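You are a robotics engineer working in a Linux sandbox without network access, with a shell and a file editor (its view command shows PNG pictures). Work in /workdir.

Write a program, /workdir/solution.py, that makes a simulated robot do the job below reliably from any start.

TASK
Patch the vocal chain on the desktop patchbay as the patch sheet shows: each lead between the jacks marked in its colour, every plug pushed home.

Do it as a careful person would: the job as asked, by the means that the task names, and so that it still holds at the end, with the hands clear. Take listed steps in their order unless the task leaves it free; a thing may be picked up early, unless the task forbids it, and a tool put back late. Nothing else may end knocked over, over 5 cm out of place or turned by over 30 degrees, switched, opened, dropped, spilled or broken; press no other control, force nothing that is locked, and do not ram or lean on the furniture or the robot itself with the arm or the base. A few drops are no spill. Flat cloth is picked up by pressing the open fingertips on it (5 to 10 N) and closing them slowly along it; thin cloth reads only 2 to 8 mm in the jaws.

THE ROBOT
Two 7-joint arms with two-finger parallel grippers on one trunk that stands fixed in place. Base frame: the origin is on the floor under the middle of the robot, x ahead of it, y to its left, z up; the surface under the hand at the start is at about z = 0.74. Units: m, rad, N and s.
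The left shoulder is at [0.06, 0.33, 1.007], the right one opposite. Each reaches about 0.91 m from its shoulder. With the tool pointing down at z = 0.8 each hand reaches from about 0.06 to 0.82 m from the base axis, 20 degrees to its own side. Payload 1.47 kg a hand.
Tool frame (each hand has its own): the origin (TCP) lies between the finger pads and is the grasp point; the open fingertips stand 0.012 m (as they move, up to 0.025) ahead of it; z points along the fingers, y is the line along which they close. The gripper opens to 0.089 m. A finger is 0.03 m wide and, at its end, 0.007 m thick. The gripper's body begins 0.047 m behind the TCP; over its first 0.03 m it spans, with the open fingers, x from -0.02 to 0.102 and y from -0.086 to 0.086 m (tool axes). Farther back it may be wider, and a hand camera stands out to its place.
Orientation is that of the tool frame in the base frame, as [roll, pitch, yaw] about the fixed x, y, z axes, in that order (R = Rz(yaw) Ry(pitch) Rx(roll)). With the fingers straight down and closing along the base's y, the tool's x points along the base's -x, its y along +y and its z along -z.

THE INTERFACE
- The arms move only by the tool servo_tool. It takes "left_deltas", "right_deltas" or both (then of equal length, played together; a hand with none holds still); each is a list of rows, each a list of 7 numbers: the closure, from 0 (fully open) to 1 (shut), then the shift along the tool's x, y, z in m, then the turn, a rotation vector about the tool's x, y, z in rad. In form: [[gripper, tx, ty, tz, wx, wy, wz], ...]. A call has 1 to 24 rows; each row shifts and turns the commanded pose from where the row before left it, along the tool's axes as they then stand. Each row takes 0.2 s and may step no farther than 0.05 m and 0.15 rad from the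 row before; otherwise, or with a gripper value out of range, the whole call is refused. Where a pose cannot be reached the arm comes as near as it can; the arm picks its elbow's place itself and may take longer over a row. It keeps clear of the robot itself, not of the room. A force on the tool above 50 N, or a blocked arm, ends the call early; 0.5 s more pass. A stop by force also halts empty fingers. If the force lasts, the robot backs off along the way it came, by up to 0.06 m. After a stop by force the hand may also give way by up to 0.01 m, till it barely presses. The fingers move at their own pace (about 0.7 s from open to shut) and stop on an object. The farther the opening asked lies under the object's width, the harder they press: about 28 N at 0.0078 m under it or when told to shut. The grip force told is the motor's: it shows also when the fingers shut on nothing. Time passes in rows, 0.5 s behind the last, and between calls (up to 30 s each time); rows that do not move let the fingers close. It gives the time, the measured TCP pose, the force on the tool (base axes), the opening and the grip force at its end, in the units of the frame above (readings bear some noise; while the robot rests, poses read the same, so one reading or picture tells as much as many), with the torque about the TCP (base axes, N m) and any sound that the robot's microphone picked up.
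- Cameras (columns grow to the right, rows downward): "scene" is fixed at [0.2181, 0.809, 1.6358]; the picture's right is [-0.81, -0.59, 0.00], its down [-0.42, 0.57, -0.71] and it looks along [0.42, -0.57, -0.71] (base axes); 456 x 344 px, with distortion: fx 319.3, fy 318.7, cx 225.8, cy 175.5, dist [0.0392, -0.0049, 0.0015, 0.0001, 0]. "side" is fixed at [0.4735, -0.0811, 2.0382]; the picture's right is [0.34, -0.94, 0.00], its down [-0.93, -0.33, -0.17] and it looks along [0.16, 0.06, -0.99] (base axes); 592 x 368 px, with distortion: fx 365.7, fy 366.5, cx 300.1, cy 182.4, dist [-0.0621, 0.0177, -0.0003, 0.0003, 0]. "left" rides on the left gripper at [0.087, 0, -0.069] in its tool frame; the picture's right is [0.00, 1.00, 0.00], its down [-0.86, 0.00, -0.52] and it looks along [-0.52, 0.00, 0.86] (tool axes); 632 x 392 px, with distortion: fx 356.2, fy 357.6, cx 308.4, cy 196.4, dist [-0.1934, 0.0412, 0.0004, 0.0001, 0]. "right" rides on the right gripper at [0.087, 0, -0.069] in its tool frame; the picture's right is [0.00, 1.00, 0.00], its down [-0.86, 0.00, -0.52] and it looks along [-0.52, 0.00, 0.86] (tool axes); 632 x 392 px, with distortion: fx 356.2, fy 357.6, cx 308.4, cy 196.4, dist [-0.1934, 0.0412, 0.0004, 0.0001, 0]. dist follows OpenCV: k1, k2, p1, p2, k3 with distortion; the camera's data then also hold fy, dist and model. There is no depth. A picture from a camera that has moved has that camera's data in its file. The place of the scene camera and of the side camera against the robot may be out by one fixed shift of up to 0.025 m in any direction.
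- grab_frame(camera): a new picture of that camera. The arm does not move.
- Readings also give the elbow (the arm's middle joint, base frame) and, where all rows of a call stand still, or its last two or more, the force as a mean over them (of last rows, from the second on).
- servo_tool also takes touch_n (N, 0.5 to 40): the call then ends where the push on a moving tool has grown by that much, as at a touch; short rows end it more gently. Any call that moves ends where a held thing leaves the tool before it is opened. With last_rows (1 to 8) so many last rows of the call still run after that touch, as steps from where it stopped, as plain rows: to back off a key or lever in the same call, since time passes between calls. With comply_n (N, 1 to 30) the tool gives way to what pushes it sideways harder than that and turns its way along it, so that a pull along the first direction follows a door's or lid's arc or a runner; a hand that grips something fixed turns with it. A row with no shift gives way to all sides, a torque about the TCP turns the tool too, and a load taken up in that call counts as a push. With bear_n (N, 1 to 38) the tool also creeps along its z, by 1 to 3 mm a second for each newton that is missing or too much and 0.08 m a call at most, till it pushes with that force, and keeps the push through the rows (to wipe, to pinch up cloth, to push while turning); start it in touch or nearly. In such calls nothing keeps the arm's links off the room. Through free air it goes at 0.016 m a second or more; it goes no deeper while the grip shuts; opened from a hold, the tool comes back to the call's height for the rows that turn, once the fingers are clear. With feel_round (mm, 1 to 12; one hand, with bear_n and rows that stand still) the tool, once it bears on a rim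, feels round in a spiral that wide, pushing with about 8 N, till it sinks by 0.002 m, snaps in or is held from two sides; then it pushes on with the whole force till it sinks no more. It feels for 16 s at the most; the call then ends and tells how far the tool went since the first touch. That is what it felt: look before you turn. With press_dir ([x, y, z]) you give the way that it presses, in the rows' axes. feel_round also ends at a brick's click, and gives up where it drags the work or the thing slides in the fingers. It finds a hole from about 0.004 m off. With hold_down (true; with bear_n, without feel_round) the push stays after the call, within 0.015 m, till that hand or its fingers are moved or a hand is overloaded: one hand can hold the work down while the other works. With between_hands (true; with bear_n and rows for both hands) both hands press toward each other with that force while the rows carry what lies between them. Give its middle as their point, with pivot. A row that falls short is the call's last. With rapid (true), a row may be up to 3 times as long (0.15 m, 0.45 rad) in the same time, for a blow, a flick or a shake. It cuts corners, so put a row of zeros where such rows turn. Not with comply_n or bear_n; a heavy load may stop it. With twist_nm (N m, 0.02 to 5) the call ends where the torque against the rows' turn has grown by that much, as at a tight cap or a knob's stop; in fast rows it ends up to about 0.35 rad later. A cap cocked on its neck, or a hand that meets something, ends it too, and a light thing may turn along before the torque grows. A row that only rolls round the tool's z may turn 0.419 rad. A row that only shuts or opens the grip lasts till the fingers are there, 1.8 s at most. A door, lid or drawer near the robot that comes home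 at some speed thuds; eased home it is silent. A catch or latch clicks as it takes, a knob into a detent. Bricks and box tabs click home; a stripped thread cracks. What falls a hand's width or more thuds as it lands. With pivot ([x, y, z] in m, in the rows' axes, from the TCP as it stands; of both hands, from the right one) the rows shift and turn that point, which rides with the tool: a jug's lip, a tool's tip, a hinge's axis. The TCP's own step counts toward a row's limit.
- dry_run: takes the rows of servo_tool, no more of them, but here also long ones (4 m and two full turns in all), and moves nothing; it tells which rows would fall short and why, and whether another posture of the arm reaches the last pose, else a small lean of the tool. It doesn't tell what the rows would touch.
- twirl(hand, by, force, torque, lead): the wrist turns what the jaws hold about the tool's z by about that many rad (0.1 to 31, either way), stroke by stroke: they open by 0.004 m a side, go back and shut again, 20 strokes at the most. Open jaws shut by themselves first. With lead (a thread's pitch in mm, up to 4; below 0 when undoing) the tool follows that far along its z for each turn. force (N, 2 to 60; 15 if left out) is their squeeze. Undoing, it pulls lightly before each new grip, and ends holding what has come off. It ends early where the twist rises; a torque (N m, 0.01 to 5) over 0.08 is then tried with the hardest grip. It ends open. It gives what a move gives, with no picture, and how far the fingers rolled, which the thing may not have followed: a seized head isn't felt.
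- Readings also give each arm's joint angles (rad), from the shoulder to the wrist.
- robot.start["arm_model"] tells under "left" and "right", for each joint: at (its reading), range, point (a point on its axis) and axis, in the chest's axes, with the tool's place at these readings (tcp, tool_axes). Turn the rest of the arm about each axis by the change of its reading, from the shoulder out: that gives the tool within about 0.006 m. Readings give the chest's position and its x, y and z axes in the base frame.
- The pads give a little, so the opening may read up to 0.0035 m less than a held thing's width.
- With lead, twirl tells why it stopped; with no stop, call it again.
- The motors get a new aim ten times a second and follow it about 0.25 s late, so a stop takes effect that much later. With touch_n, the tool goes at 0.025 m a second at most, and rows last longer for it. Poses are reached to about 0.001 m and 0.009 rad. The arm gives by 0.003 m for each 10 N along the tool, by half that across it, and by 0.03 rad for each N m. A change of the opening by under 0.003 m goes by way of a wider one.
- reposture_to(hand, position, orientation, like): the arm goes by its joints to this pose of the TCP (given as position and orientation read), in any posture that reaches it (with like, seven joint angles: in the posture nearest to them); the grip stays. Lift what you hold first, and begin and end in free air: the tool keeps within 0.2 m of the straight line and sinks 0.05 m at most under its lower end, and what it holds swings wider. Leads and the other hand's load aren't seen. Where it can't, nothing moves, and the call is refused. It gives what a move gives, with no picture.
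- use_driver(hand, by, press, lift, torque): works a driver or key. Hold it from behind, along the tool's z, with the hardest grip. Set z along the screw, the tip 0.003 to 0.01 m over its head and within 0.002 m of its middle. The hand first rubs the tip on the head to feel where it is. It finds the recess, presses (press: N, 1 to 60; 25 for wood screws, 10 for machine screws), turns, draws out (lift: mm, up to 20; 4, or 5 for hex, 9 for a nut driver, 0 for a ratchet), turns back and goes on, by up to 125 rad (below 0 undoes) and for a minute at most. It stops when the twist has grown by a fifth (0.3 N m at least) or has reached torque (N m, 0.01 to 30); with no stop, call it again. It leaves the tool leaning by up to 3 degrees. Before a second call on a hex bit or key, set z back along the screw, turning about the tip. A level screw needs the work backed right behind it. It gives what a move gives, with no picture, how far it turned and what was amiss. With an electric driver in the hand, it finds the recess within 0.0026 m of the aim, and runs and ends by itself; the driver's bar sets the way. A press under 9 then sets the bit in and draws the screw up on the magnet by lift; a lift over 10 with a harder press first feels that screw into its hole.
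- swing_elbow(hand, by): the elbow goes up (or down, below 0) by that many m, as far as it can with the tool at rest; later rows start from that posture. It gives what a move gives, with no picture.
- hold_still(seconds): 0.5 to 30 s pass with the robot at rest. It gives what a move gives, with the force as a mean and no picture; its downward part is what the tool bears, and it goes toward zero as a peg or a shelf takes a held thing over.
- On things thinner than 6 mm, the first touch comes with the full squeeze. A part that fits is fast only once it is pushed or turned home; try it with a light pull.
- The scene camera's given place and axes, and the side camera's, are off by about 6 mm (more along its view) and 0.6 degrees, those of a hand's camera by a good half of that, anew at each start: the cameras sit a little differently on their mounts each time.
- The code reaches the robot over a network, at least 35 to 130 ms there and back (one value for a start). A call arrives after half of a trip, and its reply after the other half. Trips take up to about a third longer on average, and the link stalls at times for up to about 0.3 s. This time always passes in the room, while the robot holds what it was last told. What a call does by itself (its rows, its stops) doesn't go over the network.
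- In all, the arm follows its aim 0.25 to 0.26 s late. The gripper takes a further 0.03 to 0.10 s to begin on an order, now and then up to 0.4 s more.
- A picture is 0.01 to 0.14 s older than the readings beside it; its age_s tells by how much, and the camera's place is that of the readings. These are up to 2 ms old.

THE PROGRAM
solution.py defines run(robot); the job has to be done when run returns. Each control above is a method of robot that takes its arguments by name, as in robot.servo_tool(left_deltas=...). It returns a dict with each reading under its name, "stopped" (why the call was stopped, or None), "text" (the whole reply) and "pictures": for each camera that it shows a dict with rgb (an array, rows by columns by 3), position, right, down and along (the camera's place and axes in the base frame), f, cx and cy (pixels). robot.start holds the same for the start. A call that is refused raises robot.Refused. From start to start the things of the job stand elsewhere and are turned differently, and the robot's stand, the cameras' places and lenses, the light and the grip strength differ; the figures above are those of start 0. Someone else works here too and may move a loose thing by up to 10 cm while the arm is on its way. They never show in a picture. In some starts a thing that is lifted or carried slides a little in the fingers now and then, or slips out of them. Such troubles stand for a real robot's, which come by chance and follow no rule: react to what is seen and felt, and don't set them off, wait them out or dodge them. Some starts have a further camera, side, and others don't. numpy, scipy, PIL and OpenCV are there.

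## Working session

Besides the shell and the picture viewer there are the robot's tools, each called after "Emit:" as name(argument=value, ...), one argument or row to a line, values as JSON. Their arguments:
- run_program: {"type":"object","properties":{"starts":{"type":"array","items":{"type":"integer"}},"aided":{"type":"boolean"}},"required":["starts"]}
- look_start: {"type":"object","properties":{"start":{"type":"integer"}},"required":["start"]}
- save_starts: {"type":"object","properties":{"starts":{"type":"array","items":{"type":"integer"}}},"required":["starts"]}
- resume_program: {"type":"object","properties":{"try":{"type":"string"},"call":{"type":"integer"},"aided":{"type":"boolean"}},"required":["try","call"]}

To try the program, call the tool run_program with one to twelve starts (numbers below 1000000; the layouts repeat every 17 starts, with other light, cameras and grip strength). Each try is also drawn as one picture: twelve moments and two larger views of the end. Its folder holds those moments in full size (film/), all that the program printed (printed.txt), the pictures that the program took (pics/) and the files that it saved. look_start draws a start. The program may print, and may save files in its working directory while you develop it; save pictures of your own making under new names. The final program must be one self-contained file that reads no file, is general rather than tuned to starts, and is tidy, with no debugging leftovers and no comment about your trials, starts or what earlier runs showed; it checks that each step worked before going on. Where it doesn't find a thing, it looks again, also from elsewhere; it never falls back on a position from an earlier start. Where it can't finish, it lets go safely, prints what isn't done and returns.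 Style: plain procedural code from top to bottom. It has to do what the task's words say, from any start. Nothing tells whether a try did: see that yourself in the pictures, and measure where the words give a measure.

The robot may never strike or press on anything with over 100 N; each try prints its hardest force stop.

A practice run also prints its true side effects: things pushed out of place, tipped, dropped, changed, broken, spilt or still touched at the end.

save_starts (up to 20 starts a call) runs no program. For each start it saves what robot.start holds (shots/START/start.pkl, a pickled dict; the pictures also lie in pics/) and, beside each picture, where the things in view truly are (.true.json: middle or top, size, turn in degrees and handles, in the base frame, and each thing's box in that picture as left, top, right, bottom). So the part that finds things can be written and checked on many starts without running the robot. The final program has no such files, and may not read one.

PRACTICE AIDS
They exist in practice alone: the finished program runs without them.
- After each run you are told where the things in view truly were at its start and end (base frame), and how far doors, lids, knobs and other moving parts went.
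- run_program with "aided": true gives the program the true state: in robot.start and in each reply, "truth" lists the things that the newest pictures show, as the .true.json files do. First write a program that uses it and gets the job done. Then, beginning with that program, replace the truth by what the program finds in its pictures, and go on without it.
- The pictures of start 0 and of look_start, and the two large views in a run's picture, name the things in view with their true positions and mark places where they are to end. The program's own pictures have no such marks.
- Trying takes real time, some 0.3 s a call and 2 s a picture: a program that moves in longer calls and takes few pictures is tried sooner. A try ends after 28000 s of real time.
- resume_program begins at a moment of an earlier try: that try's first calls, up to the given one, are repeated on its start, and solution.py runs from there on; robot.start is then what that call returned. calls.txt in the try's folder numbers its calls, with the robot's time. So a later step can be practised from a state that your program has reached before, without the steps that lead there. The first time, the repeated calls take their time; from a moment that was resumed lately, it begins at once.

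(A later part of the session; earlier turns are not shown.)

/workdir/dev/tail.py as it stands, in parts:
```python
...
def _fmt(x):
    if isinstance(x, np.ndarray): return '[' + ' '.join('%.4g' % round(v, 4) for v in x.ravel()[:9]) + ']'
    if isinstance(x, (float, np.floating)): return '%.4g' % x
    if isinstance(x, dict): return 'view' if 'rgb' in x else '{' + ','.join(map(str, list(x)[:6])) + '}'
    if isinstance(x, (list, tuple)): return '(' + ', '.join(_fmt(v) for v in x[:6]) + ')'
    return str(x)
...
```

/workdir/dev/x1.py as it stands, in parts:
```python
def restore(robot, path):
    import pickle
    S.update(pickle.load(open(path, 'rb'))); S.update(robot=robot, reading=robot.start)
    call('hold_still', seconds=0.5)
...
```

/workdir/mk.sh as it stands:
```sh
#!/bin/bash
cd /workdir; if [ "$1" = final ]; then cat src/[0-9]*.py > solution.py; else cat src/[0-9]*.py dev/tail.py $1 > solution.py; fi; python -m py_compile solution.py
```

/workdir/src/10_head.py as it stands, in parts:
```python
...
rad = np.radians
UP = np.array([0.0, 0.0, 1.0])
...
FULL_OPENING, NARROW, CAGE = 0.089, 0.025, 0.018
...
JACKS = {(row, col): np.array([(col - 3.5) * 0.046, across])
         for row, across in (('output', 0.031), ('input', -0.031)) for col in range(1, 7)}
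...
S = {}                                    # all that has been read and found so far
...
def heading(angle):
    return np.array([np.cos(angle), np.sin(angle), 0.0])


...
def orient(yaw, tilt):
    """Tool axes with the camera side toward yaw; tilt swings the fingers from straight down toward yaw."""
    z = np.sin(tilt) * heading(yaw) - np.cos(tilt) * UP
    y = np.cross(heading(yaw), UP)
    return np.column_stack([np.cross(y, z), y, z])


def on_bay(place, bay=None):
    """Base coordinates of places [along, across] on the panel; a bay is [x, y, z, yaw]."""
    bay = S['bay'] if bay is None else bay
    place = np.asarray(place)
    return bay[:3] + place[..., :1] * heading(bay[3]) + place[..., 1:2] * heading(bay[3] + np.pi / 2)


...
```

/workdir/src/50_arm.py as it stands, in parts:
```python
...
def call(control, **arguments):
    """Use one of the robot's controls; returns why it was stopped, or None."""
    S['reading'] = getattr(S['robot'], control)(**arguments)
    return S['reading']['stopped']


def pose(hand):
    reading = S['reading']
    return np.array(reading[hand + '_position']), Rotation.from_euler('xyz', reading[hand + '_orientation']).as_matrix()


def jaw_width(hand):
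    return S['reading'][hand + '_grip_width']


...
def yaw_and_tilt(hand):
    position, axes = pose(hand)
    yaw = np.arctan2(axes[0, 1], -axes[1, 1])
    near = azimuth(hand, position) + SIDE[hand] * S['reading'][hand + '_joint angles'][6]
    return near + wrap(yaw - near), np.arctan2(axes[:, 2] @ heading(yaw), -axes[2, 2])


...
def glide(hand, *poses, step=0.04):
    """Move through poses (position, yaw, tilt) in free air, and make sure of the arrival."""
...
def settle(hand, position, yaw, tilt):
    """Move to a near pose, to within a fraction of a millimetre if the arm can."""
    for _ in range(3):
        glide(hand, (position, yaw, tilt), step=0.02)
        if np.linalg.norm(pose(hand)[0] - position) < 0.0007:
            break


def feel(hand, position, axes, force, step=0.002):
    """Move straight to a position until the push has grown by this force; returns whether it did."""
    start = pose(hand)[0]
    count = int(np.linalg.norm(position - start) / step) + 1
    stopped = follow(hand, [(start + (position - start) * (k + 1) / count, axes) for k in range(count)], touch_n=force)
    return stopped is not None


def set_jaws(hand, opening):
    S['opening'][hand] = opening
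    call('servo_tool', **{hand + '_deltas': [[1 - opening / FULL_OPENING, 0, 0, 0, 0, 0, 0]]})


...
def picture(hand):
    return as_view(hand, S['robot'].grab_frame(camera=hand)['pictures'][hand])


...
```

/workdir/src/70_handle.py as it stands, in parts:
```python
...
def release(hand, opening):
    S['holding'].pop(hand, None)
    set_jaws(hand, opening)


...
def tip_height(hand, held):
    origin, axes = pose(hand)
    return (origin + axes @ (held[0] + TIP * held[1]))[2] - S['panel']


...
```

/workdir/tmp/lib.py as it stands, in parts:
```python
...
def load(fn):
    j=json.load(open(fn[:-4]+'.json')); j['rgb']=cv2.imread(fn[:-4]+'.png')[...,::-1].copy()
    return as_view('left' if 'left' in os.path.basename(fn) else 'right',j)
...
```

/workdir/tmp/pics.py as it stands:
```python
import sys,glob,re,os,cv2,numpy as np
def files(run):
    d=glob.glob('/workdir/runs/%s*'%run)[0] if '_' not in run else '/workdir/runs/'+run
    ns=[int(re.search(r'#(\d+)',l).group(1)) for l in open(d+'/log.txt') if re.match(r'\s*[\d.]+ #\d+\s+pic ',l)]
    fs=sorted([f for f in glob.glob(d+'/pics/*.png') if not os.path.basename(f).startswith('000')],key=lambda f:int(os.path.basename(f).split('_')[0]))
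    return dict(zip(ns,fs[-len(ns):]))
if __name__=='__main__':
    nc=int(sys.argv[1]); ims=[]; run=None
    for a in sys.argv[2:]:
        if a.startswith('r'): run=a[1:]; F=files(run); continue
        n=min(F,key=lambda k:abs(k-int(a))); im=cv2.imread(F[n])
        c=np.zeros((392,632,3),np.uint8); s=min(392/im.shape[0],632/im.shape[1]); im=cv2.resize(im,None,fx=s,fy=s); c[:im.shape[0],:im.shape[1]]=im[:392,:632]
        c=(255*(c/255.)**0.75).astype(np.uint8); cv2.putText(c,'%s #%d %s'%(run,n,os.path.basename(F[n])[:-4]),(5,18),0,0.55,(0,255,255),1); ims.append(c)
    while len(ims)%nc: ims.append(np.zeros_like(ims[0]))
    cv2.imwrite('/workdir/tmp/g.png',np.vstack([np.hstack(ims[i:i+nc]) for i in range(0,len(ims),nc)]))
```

```bash
cd /workdir; sed -n 1,400p runs/009_start3/log.txt | cut -c1-220 | sed -n 60,260p
```

```text
  73.2 #55      = loose_plugs (yellow) -> ()
  73.2 #55      = loose_plugs (purple) -> ()
  73.2 #55      = loose_plugs (purple) -> ()
  75.3 #56      . repos l 0  [0.5641 0.507 1.016] [19 31] F [-0.3, 0.2, 0.7] w 0.0888 q [-0.4 -0.1 0 2.3 0 0.5 -0]  
  76.3 #57      . servo l 2  [0.5637 0.5072 1.016] [20 31] F [-0.6, 0.4, 0.2] w 0.0888 q [-0.4 -0.1 0 2.3 0 0.5 -0]  
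  77.3 #59      pic left p [0.659 -0.438 0.751] -99/90 | p [0.652 -0.478 0.751] -99/90 | d [0.546 0.002 0.767] -101/0
  77.3 #59      = loose_plugs (red) -> (([0.5841 0.5142 0.7512], [-0.9141 0.3924 -0.1021]), ([0.5681 0.4766 0.7513], [-0.9169 0.378 -0.1278]))
  77.3 #59      = loose_plugs (green) -> (([0.6006 0.5519 0.7517], [-0.9057 0.4041 -0.1284]), ([0.6168 0.5895 0.7504], [-0.9045 0.4134 -0.1052]))
  77.3 #59      = loose_plugs (yellow) -> ()
  77.3 #59      = loose_plugs (purple) -> ()
  77.3 #59      = loose_plugs (purple) -> ()
  80.7 #60      . repos r 0  [0.5633 -0.5079 1.017] [-19 31] F [0.3, -0.1, -0.6] w 0.0887 q [-0.3 -0.1 -0 2.3 -0 0.5 0]  
  81.7 #61      . servo r 2  [0.5645 -0.5069 1.016] [-19 31] F [-0.1, 0.1, 0.0] w 0.0887 q [-0.3 -0.1 -0 2.3 -0 0.5 0]  
  82.7 #63      pic right p [0.659 -0.438 0.751] -99/90 | p [0.652 -0.478 0.751] -99/90
  82.7 #63      = loose_plugs (red) -> ()
  82.7 #63      = loose_plugs (green) -> ()
  82.7 #63      = loose_plugs (yellow) -> (([0.6561 -0.5204 0.7495], [-0.9866 0.1541 -0.0532]), ([0.6498 -0.5612 0.7488], [-0.9892 0.1457 -0.0168]))
  82.7 #63      = loose_plugs (purple) -> (([0.6689 -0.4388 0.7484], [-0.9881 0.1521 0.0234]), ([0.6627 -0.4794 0.7477], [-0.9865 0.1625 -0.0178]))
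  82.7 #63      = loose_plugs (purple) -> (([0.6689 -0.4388 0.7484], [-0.9881 0.1521 0.0234]), ([0.6627 -0.4794 0.7477], [-0.9865 0.1625 -0.0178]))
  82.7 #63    < search_plugs (([0.6689 -0.4388 0.7484], [-0.9881 0.1521 0.0234]), ([0.6627 -0.4794 0.7477], [-0.9865 0.1625 -0.0178])) cpu 0.7
  82.7 #63    > lay_out (purple, (([0.6689 -0.4388 0.7484], [-0.9881 0.1521 0.0234]), ([0.6627 -0.4794 0.7477], [-0.9865 0.1625 -0.0178])), (input, 6))
  82.7 #63      > straddle (right, purple, [0.6689 -0.4388 0.7484], [-0.9881 0.1521 0.0234], True)
  85.0 #64        . repos l 0  [0.4198 0.5505 1.08] [-30 0] F [-0.9, 0.4, -0.5] w 0.0888 q [-0.5 -0.2 -0 1.9 -0 1.4 -1.1]  
  86.0 #65        . servo l 2  [0.4206 0.5493 1.079] [-30 0] F [0.4, 0.6, 0.3] w 0.0888 q [-0.5 -0.2 -0 1.9 -0 1.4 -1.1]  
  87.8 #66        . repos r 0  [0.6693 -0.4388 0.9695] [-9 -0] F [-0.5, 0.0, 0.0] w 0.0887 q [-0.2 0.5 0 1.3 -0 1.3 -0]  
  90.0 #67        . servo r 4  [0.669 -0.4392 0.869] [-9 0] F [0.4, -0.6, -0.5] w 0.0248 q [-0.2 0.6 0 1.5 -0 1 -0]  
  90.0 #68        pic right p [0.659 -0.438 0.751] -99/90 | p [0.652 -0.478 0.751] -99/90
  90.0 #68        = loose_plugs (purple) -> (([0.6671 -0.4391 0.7489], [-0.9876 0.1567 0.0059]), ([0.6617 -0.4799 0.7503], [-0.9866 0.1599 0.0334]))
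  91.5 #69        . servo r 3  [0.6676 -0.4399 0.8189] [-9 0] F [-0.3, -0.7, 0.1] w 0.0248 q [-0.2 0.7 0 1.6 -0 0.9 -0]  
  92.2 #70        . servo r 1  [0.6668 -0.4392 0.8187] [-9 0] F [-0.2, -0.3, 0.7] w 0.0248 q [-0.2 0.7 0 1.6 -0 0.9 -0]  
  92.2 #71        pic right p [0.659 -0.438 0.751] -99/90 | p [0.652 -0.478 0.751] -99/90
  92.2 #71        = loose_plugs (purple) -> (([0.6672 -0.4392 0.7497], [-0.988 0.1541 0.0112]), ([0.6619 -0.4797 0.7512], [-0.9896 0.1421 -0.0221]))
  94.1 #72        . servo r 2  [0.6665 -0.4385 0.7855] [-9 -0] F [-0.3, -0.6, -0.3] w 0.0248 q [-0.2 0.7 0 1.6 -0 0.9 -0]  
  94.9 #73        . servo r 1  [0.6671 -0.4386 0.7843] [-9 -0] F [-0.4, 0.8, -0.2] w 0.0248 q [-0.2 0.7 0 1.6 -0 0.9 -0]  
  95.7 #74        . servo r 1  [0.667 -0.4389 0.7859] [-9 0] F [0.4, 0.3, -0.7] w 0.0248 q [-0.2 0.7 0 1.6 -0 0.9 -0]  
  98.0 #75        . servo r 9 {'touch_n': 4} [0.6676 -0.4392 0.7697] [-9 0] F [0.5, -0.5, 0.5] w 0.0248 q [-0.2 0.7 0 1.6 -0 0.8 -0]  
  98.0 #75      < straddle ([0.6672 -0.4392 0.7497], [-0.988 0.1541 0.0112]) cpu 0.3
  99.0 #76      . servo r 1  [0.6676 -0.4393 0.7699] [-9 -0] F [-0.2, 0.6, -0.4] w 0.0138 q [-0.2 0.7 0 1.6 -0 0.8 -0]  
 104.4 #77      . servo r 24  [0.4485 -0.3279 1.198] [-36 0] F [-0.2, -0.7, -1.5] w 0.0138 q [-0.1 -0.2 0.1 1.6 0 1.8 0.6]  
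 106.6 #78      . servo r 8  [0.3664 -0.1764 1.2] [-90 0] F [0.2, 0.4, -0.3] w 0.0138 q [-0.2 -0.4 0.4 1.7 0.2 1.8 1.8]  
 113.5 #80      . servo r 24  [0.3663 0.117 0.8426] [-90 0] F [-0.5, -0.4, 0.2] w 0.0138 q [0.3 0.5 0.8 1.9 -0.5 0.9 2.9]  
 115.0 #81      . servo r 4  [0.3654 0.1653 0.7806] [-90 -0] F [0.1, 1.0, -0.2] w 0.0138 q [0.4 0.8 0.7 1.7 -0.6 0.9 3]  
 117.1 #82      . servo r 8 {'touch_n': 4} [0.3655 0.1654 0.7676] [-90 0] F [0.3, -0.7, -0.3] w 0.0138 q [0.5 0.8 0.7 1.7 -0.6 0.9 3]  
 118.1 #83      . servo r 1  [0.3656 0.1655 0.7676] [-90 0] F [-0.9, 0.0, -0.7] w 0.0342 q [0.5 0.8 0.7 1.7 -0.6 0.9 3]  
 118.1 #83    > search_plugs (purple)
 119.9 #84      . servo r 6  [0.3649 0.1648 0.9694] [-90 0] F [0.6, 0.1, -1.3] w 0.0342 q [0.4 0.5 0.8 1.5 -0.4 1.3 2.8]  
 125.8 #85      . repos r 0  [0.3059 0.1866 1.011] [160 10] F [0.1, 0.4, 0.1] w 0.0342 q [1 0.4 0.1 1.5 0.2 1.4 -1.8]  
 126.8 #86      . servo r 2  [0.3069 0.1865 1.012] [160 10] F [1.3, -0.3, 0.0] w 0.089 q [1 0.4 0.1 1.5 0.2 1.4 -1.8]  
 127.8 #88      pic right p [0.365 0.174 0.747] -179/87 | p [0.334 -0.208 0.747] -17/90 | d [0.546 0.002 0.767] -101/0
 127.8 #88      = loose_plugs (red) -> (([0.5856 0.5149 0.7505], [-0.9596 0.2318 0.1593]), ([0.5695 0.477 0.7507], [-0.955 0.2478 0.1633]))
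 127.8 #88      = loose_plugs (green) -> ()
 127.8 #88      = loose_plugs (yellow) -> ()
 127.8 #88      = loose_plugs (purple) -> (([0.3637 0.164 0.7499], [-0.0534 0.9969 0.0578]), ([0.3371 -0.1986 0.7473], [-0.2805 -0.9598 -0.0094]))
 127.8 #88      = loose_plugs (purple) -> (([0.3637 0.164 0.7499], [-0.0534 0.9969 0.0578]), ([0.3371 -0.1986 0.7473], [-0.2805 -0.9598 -0.0094]))
 127.8 #88    < search_plugs (([0.3637 0.164 0.7499], [-0.0534 0.9969 0.0578]), ([0.3371 -0.1986 0.7473], [-0.2805 -0.9598 -0.0094])) cpu 0.4
 127.8 #88    > plan_take (purple, [0.3637 0.164 0.7499], [-0.0534 0.9969 0.0578])
 127.8 #88    < plan_take (right, None) cpu 0.0
 127.8 #88    > take (right, purple, [0.3637 0.164 0.7499], [-0.0534 0.9969 0.0578], None)
 127.8 #88      > straddle (right, purple, [0.3637 0.164 0.7499], [-0.0534 0.9969 0.0578], False)
 130.3 #89        . repos r 0  [0.3641 0.1641 0.9702] [93 -0] F [0.0, 0.0, 0.0] w 0.089 q [1 0.4 0 1.5 -0 1.2 -0.6]  
 131.7 #90        . servo r 4  [0.3626 0.164 0.8694] [93 0] F [-0.1, 0.0, -0.5] w 0.025 q [1 0.5 0 1.7 -0 1 -0.6]  
 131.7 #91        pic right p [0.365 0.174 0.747] -179/87 | p [0.334 -0.208 0.747] -17/90 | d [0.546 0.002 0.767] -101/0
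 131.7 #91        = loose_plugs (purple) -> (([0.3645 0.1594 0.742], [-0.0159 0.9879 0.1545]))
 133.0 #92        . servo r 3  [0.3649 0.1597 0.8118] [91 -0] F [0.3, 0.0, 0.8] w 0.025 q [1 0.5 0 1.8 -0 0.8 -0.6]  
 133.0 #93        pic right p [0.365 0.174 0.747] -179/87 | p [0.334 -0.208 0.747] -17/90 | d [0.546 0.002 0.767] -101/0
 133.0 #93        = loose_plugs (purple) -> (([0.3646 0.1589 0.7447], [-0.0034 0.9826 0.1858]))
 134.1 #94        . servo r 2  [0.3647 0.1583 0.7811] [90 -0] F [-0.1, 0.8, -0.3] w 0.025 q [1 0.6 0 1.8 -0 0.8 -0.5]  
 134.9 #95        . servo r 1  [0.3642 0.1586 0.7799] [90 -0] F [-1.0, -0.1, -0.8] w 0.025 q [1 0.6 0 1.8 -0 0.8 -0.5]  
 135.7 #96        . servo r 1  [0.3651 0.1596 0.7809] [90 -0] F [0.8, -0.6, 0.6] w 0.025 q [1 0.6 0 1.8 -0 0.8 -0.5]  
 138.1 #97        . servo r 9 {'touch_n': 4} [0.3643 0.1589 0.7651] [90 0] F [-0.4, -0.6, 1.4] w 0.025 q [1 0.6 0 1.8 -0 0.7 -0.6]  
 138.1 #97      < straddle ([0.3646 0.1589 0.7447], [-0.0034 0.9826 0.1858]) cpu 0.2
 139.0 #98      . servo r 1  [0.3648 0.1593 0.7654] [90 0] F [1.5, -1.0, 2.7] w 0.0186 q [1 0.6 0 1.8 -0 0.7 -0.6]  
 141.7 #99      . servo r 10  [0.3633 0.1418 0.7662] [91 60] F [0.0, 0.9, -0.3] w 0.018 q [-0.3 1.3 1.1 2.4 0 -0.4 -1.5]  
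 141.7 #100      pic right p [0.364 0.174 0.747] -179/87 | p [0.334 -0.208 0.747] -17/90 | d [0.546 0.002 0.767] -101/0
 141.7 #100      = plug_between_fingers (purple) -> ([-0.0039 0.0012 0.0275], [0.4315 -0.0016 0.9021])
 142.8 #101      . servo r 1  [0.3635 0.1483 0.7669] [90 60] F [-0.7, 0.6, 0.0] w 0.018 q [-0.3 1.3 1.1 2.3 0 -0.4 -1.5]  
 142.8 #102      pic right p [0.364 0.174 0.747] -179/87 | p [0.334 -0.208 0.747] -17/90 | d [0.546 0.002 0.767] -101/0
 142.8 #102      = plug_between_fingers (purple) -> ([-0.0076 0.0002 0.0232], [0.436 -0.0135 0.8998])
 143.7 #103      . servo r 1  [0.3634 0.1481 0.7659] [90 60] F [-0.4, -0.2, -0.2] w 0.018 q [-0.3 1.3 1.1 2.3 0 -0.4 -1.5]  
 144.5 #104      . servo r 1  [0.3639 0.1497 0.7669] [90 60] F [-0.3, 0.0, 0.8] w 0.018 q [-0.3 1.3 1.1 2.3 0 -0.4 -1.5]  
 145.2 #105      . servo r 1  [0.3635 0.1482 0.7669] [90 60] F [0.3, -0.1, 0.3] w 0.018 q [-0.3 1.3 1.1 2.3 0 -0.4 -1.5]  
 146.2 #106      . servo r 1  [0.3635 0.1484 0.7665] [90 60] F [-0.1, -0.1, -0.2] w 0.0135 q [-0.3 1.3 1.1 2.3 0 -0.4 -1.5]  
 146.2 #107      pic right p [0.363 0.174 0.748] -179/87 | p [0.334 -0.208 0.747] -17/90 | d [0.546 0.002 0.767] -101/0
 146.2 #107      = plug_between_fingers (purple) -> ([-0.0077 0 0.0228], [0.4492 -0.0058 0.8934])
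 146.2 #107    < take ([-0.0077 0 0.0228], [0.4492 -0.0058 0.8934]) cpu 0.7
 146.2 #107    > insert (right, purple, (input, 6), ([-0.0077 0 0.0228], [0.4492 -0.0058 0.8934]))
 151.2 #108      . servo r 21  [0.3961 -0.0872 0.9179] [169 -27] F [0.4, 0.3, -0.6] w 0.0135 q [-0.2 -0.5 1 2.6 0 0.5 -2.2]  
 151.2 #109      pic right p [0.413 -0.091 0.891] -92/1 | p [0.354 -0.202 0.749] -19/79 | d [0.546 0.002 0.767] -101/0
 151.2 #109      = track_bay () -> 0.001177
 153.5 #110      . servo r 8  [0.4746 -0.101 0.8731] [169 -27] F [0.3, -0.2, -0.2] w 0.0135 q [-1 -0.2 1.5 2.5 -0.4 0.4 -2]  
 153.5 #111      pic right p [0.492 -0.104 0.847] -92/1 | p [0.405 -0.191 0.748] -61/82 | d [0.546 0.002 0.767] -101/0
 153.5 #111      = track_bay () -> 0.001435
 154.8 #112      . servo r 1  [0.4768 -0.1027 0.8607] [169 -27] F [-0.3, -0.2, 0.2] w 0.0135 q [-1.1 -0.2 1.7 2.5 -0.4 0.3 -2]  
 158.3 #113      . servo r 15 {'touch_n': 5} [0.4769 -0.102 0.8462] [169 -27] F [-1.9, 1.2, 2.1] w 0.0135 q [-1.3 -0.3 1.8 2.5 -0.3 0.3 -2]  
 160.9 #114      . servo r 13 {'touch_n': 22} [0.478 -0.1021 0.8352] [169 -27] F [0.2, 1.5, -2.3] w 0.0135 q [-1.3 -0.3 1.9 2.5 -0.3 0.2 -2] stopped in row 10 (right hand): the force on the tool changed by as much as was
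 160.9 #115      pic right p [0.494 -0.105 0.81] -91/2 | p [0.407 -0.19 0.747] -81/90 | d [0.546 0.002 0.767] -101/0
 162.0 #116      . servo r 1  [0.4778 -0.1035 0.8362] [169 -27] F [0.1, -1.0, 0.5] w 0.0251 q [-1.3 -0.3 1.9 2.5 -0.3 0.2 -2]  
 165.0 #117      . servo r 12  [0.34 -0.0767 0.9663] [169 -27] F [0.1, 0.7, 0.7] w 0.0251 q [0.1 -0.7 0.8 2.6 0.1 0.8 -2.2]  
 165.0 #118      pic right p [0.494 -0.105 0.811] -91/1 | p [0.407 -0.191 0.747] -81/90 | d [0.546 0.002 0.767] -101/0
 165.0 #118  > patch (purple, (output, 4))
 165.0 #118    > search_plugs (purple)
 167.0 #119      . servo r 7  [0.3065 -0.0843 1.011] [160 10] F [0.4, -0.4, -0.3] w 0.0881 q [0.1 -0.4 0.5 2.3 0.3 1.4 -2.3]  
 168.1 #121      pic right p [0.494 -0.105 0.811] -91/1 | p [0.407 -0.191 0.747] -81/90 | d [0.546 0.002 0.767] -101/0
 168.1 #121      = loose_plugs (red) -> ()
 168.1 #121      = loose_plugs (green) -> ()
 168.1 #121      = loose_plugs (yellow) -> ()
 168.1 #121      = loose_plugs (purple) -> (([0.4163 -0.1877 0.7501], [-0.9664 -0.0588 0.2503]))
 168.1 #121      = loose_plugs (purple) -> (([0.4163 -0.1877 0.7501], [-0.9664 -0.0588 0.2503]))
 168.1 #121    < search_plugs (([0.4163 -0.1877 0.7501], [-0.9664 -0.0588 0.2503])) cpu 0.5
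 168.1 #121    > plan_take (purple, [0.4163 -0.1877 0.7501], [-0.9664 -0.0588 0.2503])
 168.1 #121    < plan_take (right, ([0.4 -0.1877 0.747], 2.094)) cpu 0.0
 168.1 #121    > take (right, purple, [0.4163 -0.1877 0.7501], [-0.9664 -0.0588 0.2503], ([0.4 -0.1877 0.747], 2.094))
 168.1 #121      > straddle (right, purple, [0.4163 -0.1877 0.7501], [-0.9664 -0.0588 0.2503], False)
 170.7 #122        . servo r 7  [0.4162 -0.1878 0.8693] [183 0] F [0.0, -0.4, 1.6] w 0.0253 q [0 -0.1 0.3 2.5 0.1 0.8 -2.9]  
 170.7 #123        pic right p [0.494 -0.105 0.811] -91/1 | p [0.407 -0.191 0.747] -81/90 | d [0.546 0.002 0.767] -101/0
 170.7 #123        = loose_plugs (purple) -> (([0.4154 -0.1893 0.7466], [-0.9858 -0.1677 -0.0014]))
 170.7 #123      ! straddle RuntimeError('the right hand cannot get at the purple plug')
 170.7 #123    ! take RuntimeError('the right hand cannot get at the purple plug')
 170.7 #123  ! patch RuntimeError('the right hand cannot get at the purple plug')
 170.7 #123  > let_go ()
 172.8 #124    . servo r 3  [0.4155 -0.1878 0.971] [183 0] F [-0.4, 0.5, -1.0] w 0.0253 q [-0 -0.3 0.4 2.3 0.1 1.1 -2.9]  
 172.8 #124  > patch (purple, (output, 4))
 172.8 #124    > search_plugs (purple)
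 174.5 #125      . servo r 5  [0.356 -0.1681 1.011] [160 10] F [0.2, 0.0, 0.0] w 0.0885 q [-0 -0.4 0.4 2.3 0.3 1.4 -2.5]  
 175.5 #127      pic right p [0.494 -0.105 0.811] -91/1 | p [0.407 -0.191 0.747] -81/90 | d [0.546 0.002 0.767] -101/0
 175.5 #127      = loose_plugs (red) -> ()
 175.5 #127      = loose_plugs (green) -> ()
 175.5 #127      = loose_plugs (yellow) -> ()
 175.5 #127      = loose_plugs (purple) -> (([0.4165 -0.1884 0.7498], [-0.9555 -0.1103 0.2735]))
 175.5 #127      = loose_plugs (purple) -> (([0.4165 -0.1884 0.7498], [-0.9555 -0.1103 0.2735]))
 175.5 #127    < search_plugs (([0.4165 -0.1884 0.7498], [-0.9555 -0.1103 0.2735])) cpu 0.3
 175.5 #127    > plan_take (purple, [0.4165 -0.1884 0.7498], [-0.9555 -0.1103 0.2735])
 175.5 #127    < plan_take (right, ([0.42 -0.1884 0.747], 2.094)) cpu 0.0
 175.5 #127    > take (right, purple, [0.4165 -0.1884 0.7498], [-0.9555 -0.1103 0.2735], ([0.42 -0.1884 0.747], 2.094))
 175.5 #127      > straddle (right, purple, [0.4165 -0.1884 0.7498], [-0.9555 -0.1103 0.2735], False)
 178.1 #128        . servo r 8  [0.4161 -0.1889 0.8698] [187 0] F [1.1, -0.9, 0.8] w 0.0247 q [0 -0.2 0.3 2.5 0.1 0.8 -2.9]  
 178.1 #129        pic right p [0.494 -0.105 0.811] -91/1 | p [0.407 -0.191 0.747] -81/90 | d [0.546 0.002 0.767] -101/0
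 178.1 #129        = loose_plugs (purple) -> (([0.4147 -0.1895 0.7476], [-0.9843 -0.1728 -0.0367]))
 178.1 #129      ! straddle RuntimeError('the right hand cannot get at the purple plug')
 178.1 #129    ! take RuntimeError('the right hand cannot get at the purple plug')
 178.1 #129  ! patch RuntimeError('the right hand cannot get at the purple plug')
 178.1 #129  > let_go ()
 179.5 #130    . servo r 3  [0.4156 -0.189 0.9707] [187 -0] F [-0.6, 0.1, 0.3] w 0.0244 q [0 -0.3 0.3 2.3 0.1 1.1 -3]  
 179.5 #130  > patch (purple, (output, 4))
 179.5 #130    > search_plugs (purple)
 181.2 #131      . servo r 6  [0.3556 -0.1674 1.011] [160 10] F [-0.7, -0.2, 0.0] w 0.0885 q [-0 -0.4 0.4 2.3 0.2 1.4 -2.5]  
 182.3 #133      pic right p [0.494 -0.105 0.811] -91/1 | p [0.407 -0.191 0.747] -81/90 | d [0.546 0.002 0.767] -101/0
 182.3 #133      = loose_plugs (red) -> ()
 182.3 #133      = loose_plugs (green) -> ()
 182.3 #133      = loose_plugs (yellow) -> ()
 182.3 #133      = loose_plugs (purple) -> (([0.4161 -0.1883 0.7503], [-0.9499 -0.1069 0.2937]))
 182.3 #133      = loose_plugs (purple) -> (([0.4161 -0.1883 0.7503], [-0.9499 -0.1069 0.2937]))
 182.3 #133    < search_plugs (([0.4161 -0.1883 0.7503], [-0.9499 -0.1069 0.2937])) cpu 0.3
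 182.3 #133    > plan_take (purple, [0.4161 -0.1883 0.7503], [-0.9499 -0.1069 0.2937])
 182.3 #133    < plan_take (right, ([0.42 -0.1883 0.747], 2.094)) cpu 0.0
 182.3 #133    > take (right, purple, [0.4161 -0.1883 0.7503], [-0.9499 -0.1069 0.2937], ([0.42 -0.1883 0.747], 2.094))
 182.3 #133      > straddle (right, purple, [0.4161 -0.1883 0.7503], [-0.9499 -0.1069 0.2937], False)
 184.9 #134        . servo r 8  [0.4166 -0.188 0.8693] [186 0] F [-0.7, 0.6, -0.5] w 0.0252 q [0 -0.1 0.3 2.5 0.1 0.8 -2.9]  
 184.9 #135        pic right p [0.494 -0.105 0.811] -91/1 | p [0.407 -0.191 0.747] -81/90 | d [0.546 0.002 0.767] -101/0
 184.9 #135        = loose_plugs (purple) -> (([0.4153 -0.1894 0.7465], [-0.9849 -0.1733 -0.0034]))
 184.9 #135      ! straddle RuntimeError('the right hand cannot get at the purple plug')
 184.9 #135    ! take RuntimeError('the right hand cannot get at the purple plug')
 184.9 #135  ! patch RuntimeError('the right hand cannot get at the purple plug')
 184.9 #135  > let_go ()
 186.2 #136    . servo r 3  [0.4154 -0.1875 0.9702] [186 -0] F [0.4, 0.1, 0.2] w 0.0252 q [0 -0.3 0.3 2.3 0.1 1.1 -3]  
 186.2 #136  > patch (yellow, (input, 2))
 186.2 #136    > search_plugs (yellow)
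 190.3 #137      . repos r 0  [0.6164 -0.5284 1.016] [-19 31] F [-0.3, -0.9, -0.6] w 0.0252 q [-0.4 0 0.1 2.1 -0 0.5 -0]  
 191.3 #138      . servo r 2  [0.6173 -0.5274 1.017] [-20 31] F [-1.1, 0.3, 0.4] w 0.0884 q [-0.4 0 0.1 2.1 -0 0.5 0]  
 192.4 #140      pic right y [0.646 -0.519 0.751] -99/90 | y [0.64 -0.559 0.751] -99/90
 192.4 #140      = loose_plugs (red) -> ()
 192.4 #140      = loose_plugs (green) -> ()
 192.4 #140      = loose_plugs (yellow) -> (([0.6498 -0.5609 0.7507], [-0.9856 0.1491 -0.0799]), ([0.6561 -0.5203 0.7507], [-0.9834 0.1613 -0.0833]))
 192.4 #140      = loose_plugs (purple) -> ()
 192.4 #140      = loose_plugs (yellow) -> (([0.6498 -0.5609 0.7507], [-0.9856 0.1491 -0.0799]), ([0.6561 -0.5203 0.7507], [-0.9834 0.1613 -0.0833]))
 192.4 #140    < search_plugs (([0.6498 -0.5609 0.7507], [-0.9856 0.1491 -0.0799]), ([0.6561 -0.5203 0.7507], [-0.9834 0.1613 -0.0833])) cpu 0.3
 192.4 #140    > lay_out (yellow, (([0.6498 -0.5609 0.7507], [-0.9856 0.1491 -0.0799]), ([0.6561 -0.5203 0.7507], [-0.9834 0.1613 -0.0833])), (input, 2))
 192.4 #140      > straddle (right, yellow, [0.6561 -0.5203 0.7507], [-0.9834 0.1613 -0.0833], True)
 194.9 #141        . servo r 8  [0.656 -0.5206 0.8707] [-10 0] F [-0.2, 0.1, 0.3] w 0.0248 q [-0.3 0.6 0 1.5 -0 1.1 -0.1]  
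 194.9 #142        pic right y [0.646 -0.519 0.751] -99/90 | y [0.64 -0.559 0.751] -99/90
 194.9 #142        = loose_plugs (yellow) -> (([0.6488 -0.5605 0.7504], [-0.9874 0.1571 0.0181]), ([0.6546 -0.5201 0.7499], [-0.9882 0.151 -0.0257]))
 196.2 #143        . servo r 3  [0.6549 -0.5196 0.8188] [-8 -0] F [-0.5, 0.1, -0.1] w 0.0248 q [-0.3 0.7 0 1.5 -0 1 -0.2]  
 197.0 #144        . servo r 1  [0.6539 -0.5203 0.8198] [-8 -0] F [0.4, -0.4, 0.0] w 0.0248 q [-0.3 0.7 0 1.5 -0 1 -0.2]  
 197.8 #145        . servo r 1  [0.6548 -0.5197 0.8199] [-9 0] F [-0.3, -0.4, 0.2] w 0.0248 q [-0.3 0.7 0 1.5 -0 0.9 -0.1]  
 197.8 #146        pic right y [0.646 -0.519 0.751] -99/90 | y [0.64 -0.559 0.751] -99/90
 197.8 #146        = loose_plugs (yellow) -> (([0.6547 -0.5201 0.75], [-0.9879 0.1532 0.0247]), ([0.6497 -0.5605 0.7518], [-0.9892 0.1447 -0.023]))
 198.9 #147        . servo r 2  [0.655 -0.5203 0.7855] [-9 0] F [0.4, -0.2, 0.5] w 0.0248 q [-0.3 0.7 0 1.5 -0 0.9 -0.1]  
 201.2 #148        . servo r 8 {'touch_n': 4} [0.655 -0.521 0.7701] [-9 0] F [-0.9, 0.2, 1.2] w 0.0248 q [-0.3 0.8 0 1.5 -0 0.8 -0.1]  
 201.2 #148      < straddle ([0.6547 -0.5201 0.75], [-0.9879 0.1532 0.0247]) cpu 0.3
 202.3 #149      . servo r 1  [0.6554 -0.5211 0.7707] [-9 -0] F [0.7, -0.8, 3.4] w 0.014 q [-0.3 0.8 0 1.5 -0 0.9 -0.1]  
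 207.7 #150      . servo r 24  [0.45 -0.3723 1.199] [-29 0] F [-0.4, -0.7, -0.1] w 0.014 q [-0.2 -0.2 0.1 1.6 0 1.8 0.4]  
 210.8 #151      . servo r 12  [0.3666 -0.1008 1.2] [-90 -0] F [0.8, -0.7, -0.9] w 0.014 q [-0.3 -0.3 0.7 1.6 0.2 1.8 2]  
 217.7 #153      . servo r 24  [0.3689 0.2011 0.8273] [-90 0] F [0.3, -0.2, 0.0] w 0.014 q [0.5 0.8 0.8 1.5 -0.6 1.1 3]  
 218.9 #154      . servo r 3  [0.3657 0.2402 0.7812] [-90 0] F [0.0, -0.6, 0.2] w 0.014 q [0.6 1 0.7 1.4 -0.7 1.1 3]  
 221.1 #155      . servo r 8 {'touch_n': 4} [0.366 0.2402 0.7672] [-90 0] F [-0.5, -0.3, 0.1] w 0.014 q [0.6 1 0.7 1.4 -0.7 1 3]  
 222.2 #156      . servo r 1  [0.3663 0.2403 0.7658] [-90 0] F [0.1, -0.1, 0.0] w 0.0342 q [0.6 1 0.7 1.4 -0.7 1 3]  
 222.2 #156    > search_plugs (yellow)
 224.0 #157      . servo r 6  [0.3651 0.2396 0.9702] [-90 -0] F [0.4, -0.5, -0.5] w 0.0342 q [0.6 0.8 0.8 1.1 -0.5 1.5 2.9]  
 229.9 #158      . repos r 0  [0.3067 0.2617 1.011] [160 10] F [-0.8, -0.3, -0.3] w 0.0342 q [1.1 0.7 0.1 1 0.1 1.5 -1.7]  
 231.4 #159      . servo r 2  [0.3065 0.2618 1.012] [160 10] F [-0.2, -0.9, 0.7] w 0.0888 q [1.1 0.7 0.1 1 0.1 1.5 -1.7]  
 232.4 #161      pic right y [0.365 0.249 0.747] 180/86 | y [0.286 -0.119 0.747] -28/90 | d [0.546 0.002 0.767] -101/0
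```

View /workdir/runs/009_start3/film.png

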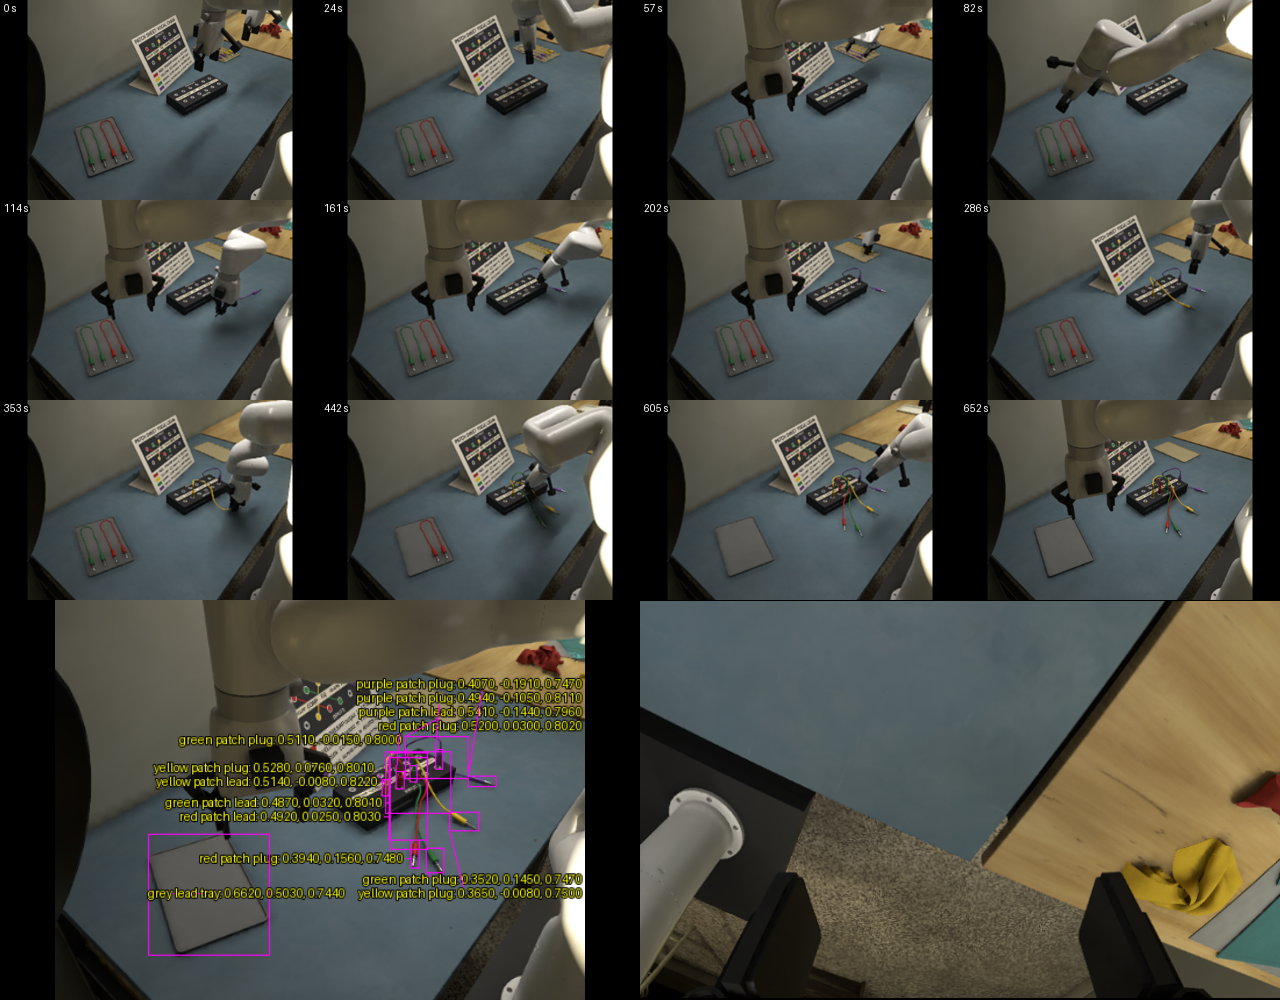

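```bash
cd /workdir; python tmp/pics.py 2 r009 111 115 118 121; 
```

```text
(no output)
```

View /workdir/tmp/g.png

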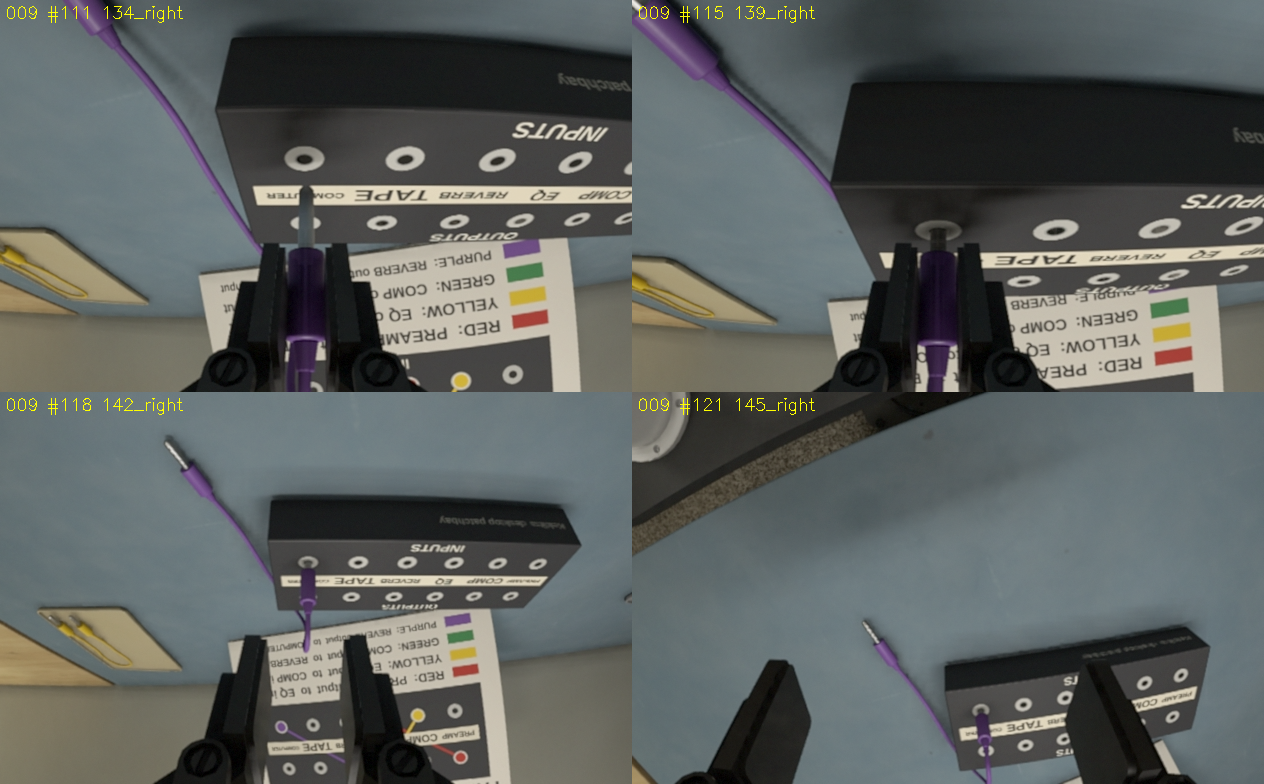

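```bash
cd /workdir; cat > dev/x2.py <<'EOF'
def run(robot):
    restore(robot, '/workdir/runs/009_start3/state.pkl')
    S['dev name']='purple'; S['opening']['right']=0.0
    held=(np.array([-0.0077,0,0.0228]),np.array([0.4492,-0.0058,0.8934]))
    h='right'
    p0,R=pose(h); yaw,tilt=yaw_and_tilt(h)
    def rep(tag):
        r=S['reading']; print(tag,'tip %.1f'%(1000*tip_height(h,held)),_fmt(pose(h)[0]),r[h+'_ft_force'],r[h+'_wrist_torque'],(r['stopped'] or '')[:40])
    rep('start')
    feel(h,p0-0.014*UP,R,5,step=0.001); rep('enter')
    p,R=pose(h)
    rows=[[1,*map(float,R.T@(-0.001*UP)),0,0,0]]*22+[[1,0,0,0,0,0,0]]*2
    call('servo_tool',right_deltas=rows,comply_n=2,touch_n=30); rep('comply'); print(S['reading']['text'][-300:])
    picture(h)
    call('hold_still',seconds=0.5); rep('hold')
    release(h,NARROW); rep('open'); picture(h)
    # shoulder press
    jack=on_bay(JACKS['input',6])
    t=rad(-10)
    def at(height): return jack+height*UP-orient(yaw,t)@np.array([-0.003,0,0.025]),yaw,t
    glide(h,(pose(h)[0]+0.03*UP,yaw,tilt),at(0.042),step=0.01); settle(h,*at(0.042)); picture(h)
    set_jaws(h,0.009); print('w',jaw_width(h)); picture(h)
    for F in (5,25):
        feel(h,at(0.025)[0],orient(yaw,t),F,step=0.001)
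        print(F,'height %.1f'%(1000*(pose(h)[0][2]-at(0)[0][2])),S['reading'][h+'_ft_force'],jaw_width(h),(S['reading']['stopped'] or '')[:40]); picture(h)
    set_jaws(h,NARROW)
    glide(h,(pose(h)[0]+0.06*heading(yaw)+0.03*UP,yaw,rad(-30)),step=0.01); picture(h)
EOF
./mk.sh dev/x2.py
```

```text
(no output)
```

Emit:
resume_program(
  try="009_start3",
  call=112,
  aided=true,
)

```text
start 3: the program crashed; ended at 155 s after 0 calls; force stops 0; side effects: pb purple lead a is still touched; picture: runs/011_start3/film.png
truly, at the start (base frame, m): green patch lead middle [0.713, 0.526, 0.747]; green patch plug middle [0.608, 0.593, 0.751], turned -113.0 degrees; green patch plug middle [0.592, 0.556, 0.751], turned -114.0 degrees; red patch lead middle [0.68, 0.45, 0.747]; red patch plug middle [0.575, 0.518, 0.751], turned -113.0 degrees; red patch plug middle [0.559, 0.48, 0.751], turned -114.0 degrees; purple patch lead middle [0.777, -0.477, 0.747]; purple patch plug middle [0.659, -0.438, 0.751], turned -99.0 degrees; purple patch plug middle [0.652, -0.478, 0.751], turned -99.0 degrees; yellow patch lead middle [0.764, -0.558, 0.747]; yellow patch plug middle [0.646, -0.519, 0.751], turned -99.0 degrees; yellow patch plug middle [0.64, -0.559, 0.751], turned -99.0 degrees; desktop patchbay middle [0.546, 0.002, 0.767], turned -101.0 degrees
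truly, at the end (base frame, m): green patch lead middle [0.713, 0.526, 0.747]; green patch plug middle [0.608, 0.593, 0.751], turned -113.0 degrees; green patch plug middle [0.592, 0.556, 0.751], turned -114.0 degrees; red patch lead middle [0.68, 0.45, 0.747]; red patch plug middle [0.575, 0.518, 0.751], turned -113.0 degrees; red patch plug middle [0.559, 0.48, 0.751], turned -114.0 degrees; purple patch lead middle [0.539, -0.145, 0.814]; purple patch plug middle [0.494, -0.106, 0.834], turned -92.0 degrees; purple patch plug middle [0.405, -0.191, 0.748], turned -62.0 degrees; yellow patch lead middle [0.764, -0.558, 0.747]; yellow patch plug middle [0.646, -0.519, 0.751], turned -99.0 degrees; yellow patch plug middle [0.64, -0.559, 0.751], turned -99.0 degrees; desktop patchbay middle [0.546, 0.002, 0.767], turned -101.0 degrees; patch sheet middle [0.823, -0.075, 0.873], turned -82.0 degrees; grey lead tray middle [0.662, 0.502, 0.744], turned -113.0 degrees
Traceback (most recent call last):
  File "solution.py", line 1132, in run
    restore(robot, '/workdir/runs/009_start3/state.pkl')
    ^^^^^^^
NameError: name 'restore' is not defined
```

```bash
cd /workdir; cat >> dev/tail.py <<'EOF'
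def restore(robot, path):
    import pickle
    S.update(pickle.load(open(path, 'rb'))); S.update(robot=robot, reading=robot.start)
    call('hold_still', seconds=0.5)
EOF
./mk.sh dev/x2.py
```

```text
(no output)
```

Emit:
resume_program(
  try="009_start3",
  call=112,
  aided=true,
)

```text
start 3: the program ran to its end; ended at 181 s after 20 calls; force stops 0; side effects: none; picture: runs/012_start3/film.png
truly, at the start (base frame, m): green patch lead middle [0.713, 0.526, 0.747]; green patch plug middle [0.608, 0.593, 0.751], turned -113.0 degrees; green patch plug middle [0.592, 0.556, 0.751], turned -114.0 degrees; red patch lead middle [0.68, 0.45, 0.747]; red patch plug middle [0.575, 0.518, 0.751], turned -113.0 degrees; red patch plug middle [0.559, 0.48, 0.751], turned -114.0 degrees; purple patch lead middle [0.777, -0.477, 0.747]; purple patch plug middle [0.659, -0.438, 0.751], turned -99.0 degrees; purple patch plug middle [0.652, -0.478, 0.751], turned -99.0 degrees; yellow patch lead middle [0.764, -0.558, 0.747]; yellow patch plug middle [0.646, -0.519, 0.751], turned -99.0 degrees; yellow patch plug middle [0.64, -0.559, 0.751], turned -99.0 degrees; desktop patchbay middle [0.546, 0.002, 0.767], turned -101.0 degrees
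truly, at the end (base frame, m): green patch lead middle [0.713, 0.526, 0.747]; green patch plug middle [0.608, 0.593, 0.751], turned -113.0 degrees; green patch plug middle [0.592, 0.556, 0.751], turned -114.0 degrees; red patch lead middle [0.68, 0.45, 0.747]; red patch plug middle [0.575, 0.518, 0.751], turned -113.0 degrees; red patch plug middle [0.559, 0.48, 0.751], turned -114.0 degrees; purple patch lead middle [0.541, -0.142, 0.79]; purple patch plug middle [0.493, -0.105, 0.8], turned -90.0 degrees; purple patch plug middle [0.406, -0.19, 0.747], turned -81.0 degrees; yellow patch lead middle [0.764, -0.558, 0.747]; yellow patch plug middle [0.646, -0.519, 0.751], turned -99.0 degrees; yellow patch plug middle [0.64, -0.559, 0.751], turned -99.0 degrees; desktop patchbay middle [0.546, 0.002, 0.767], turned -101.0 degrees; patch sheet middle [0.823, -0.075, 0.873], turned -82.0 degrees; grey lead tray middle [0.662, 0.502, 0.744], turned -113.0 degrees
start tip 4.1 [0.4767 -0.1029 0.8606] [1.4, -0.2, -0.2] [0.02, 0.0, 0.0] 
enter tip -9.0 [0.4768 -0.1021 0.8475] [-0.1, 0.8, -0.5] [0.02, 0.0, 0.01] 
comply tip -26.0 [0.4756 -0.1021 0.8303] [4.2, 2.7, 0.2] [0.12, -0.19, 0.06] 
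: 25.2
right_joint angles: [-1.332, -0.311, 1.915, 2.51, -0.279, 0.202, -2.042]
right_elbow: [0.0805, -0.215, 1.2809]
right joints allow a turn about the tool's z of: [6.109, -1.396]
chest position: [0.0002, 0.0001, 1.007]
chest axes: [[1.0, 0.0, -0.0001], [0.0, 1.0, -0.0001], [0.0001, 0.0001, 1.0]]
hold tip -26.0 [0.4755 -0.1021 0.8303] [4.1, 3.1, 0.2] [0.11, -0.17, 0.05] 
open tip -25.9 [0.4755 -0.1021 0.8303] [0.2, 0.2, 0.2] [-0.01, 0.03, 0.0] 
w 0.0096
5 height 36.2 [0.1, -0.2, 1.2] 0.0096 stopped in row 9 (right hand): the force
25 height 31.9 [-4.9, -4.0, 16.4] 0.0104
```

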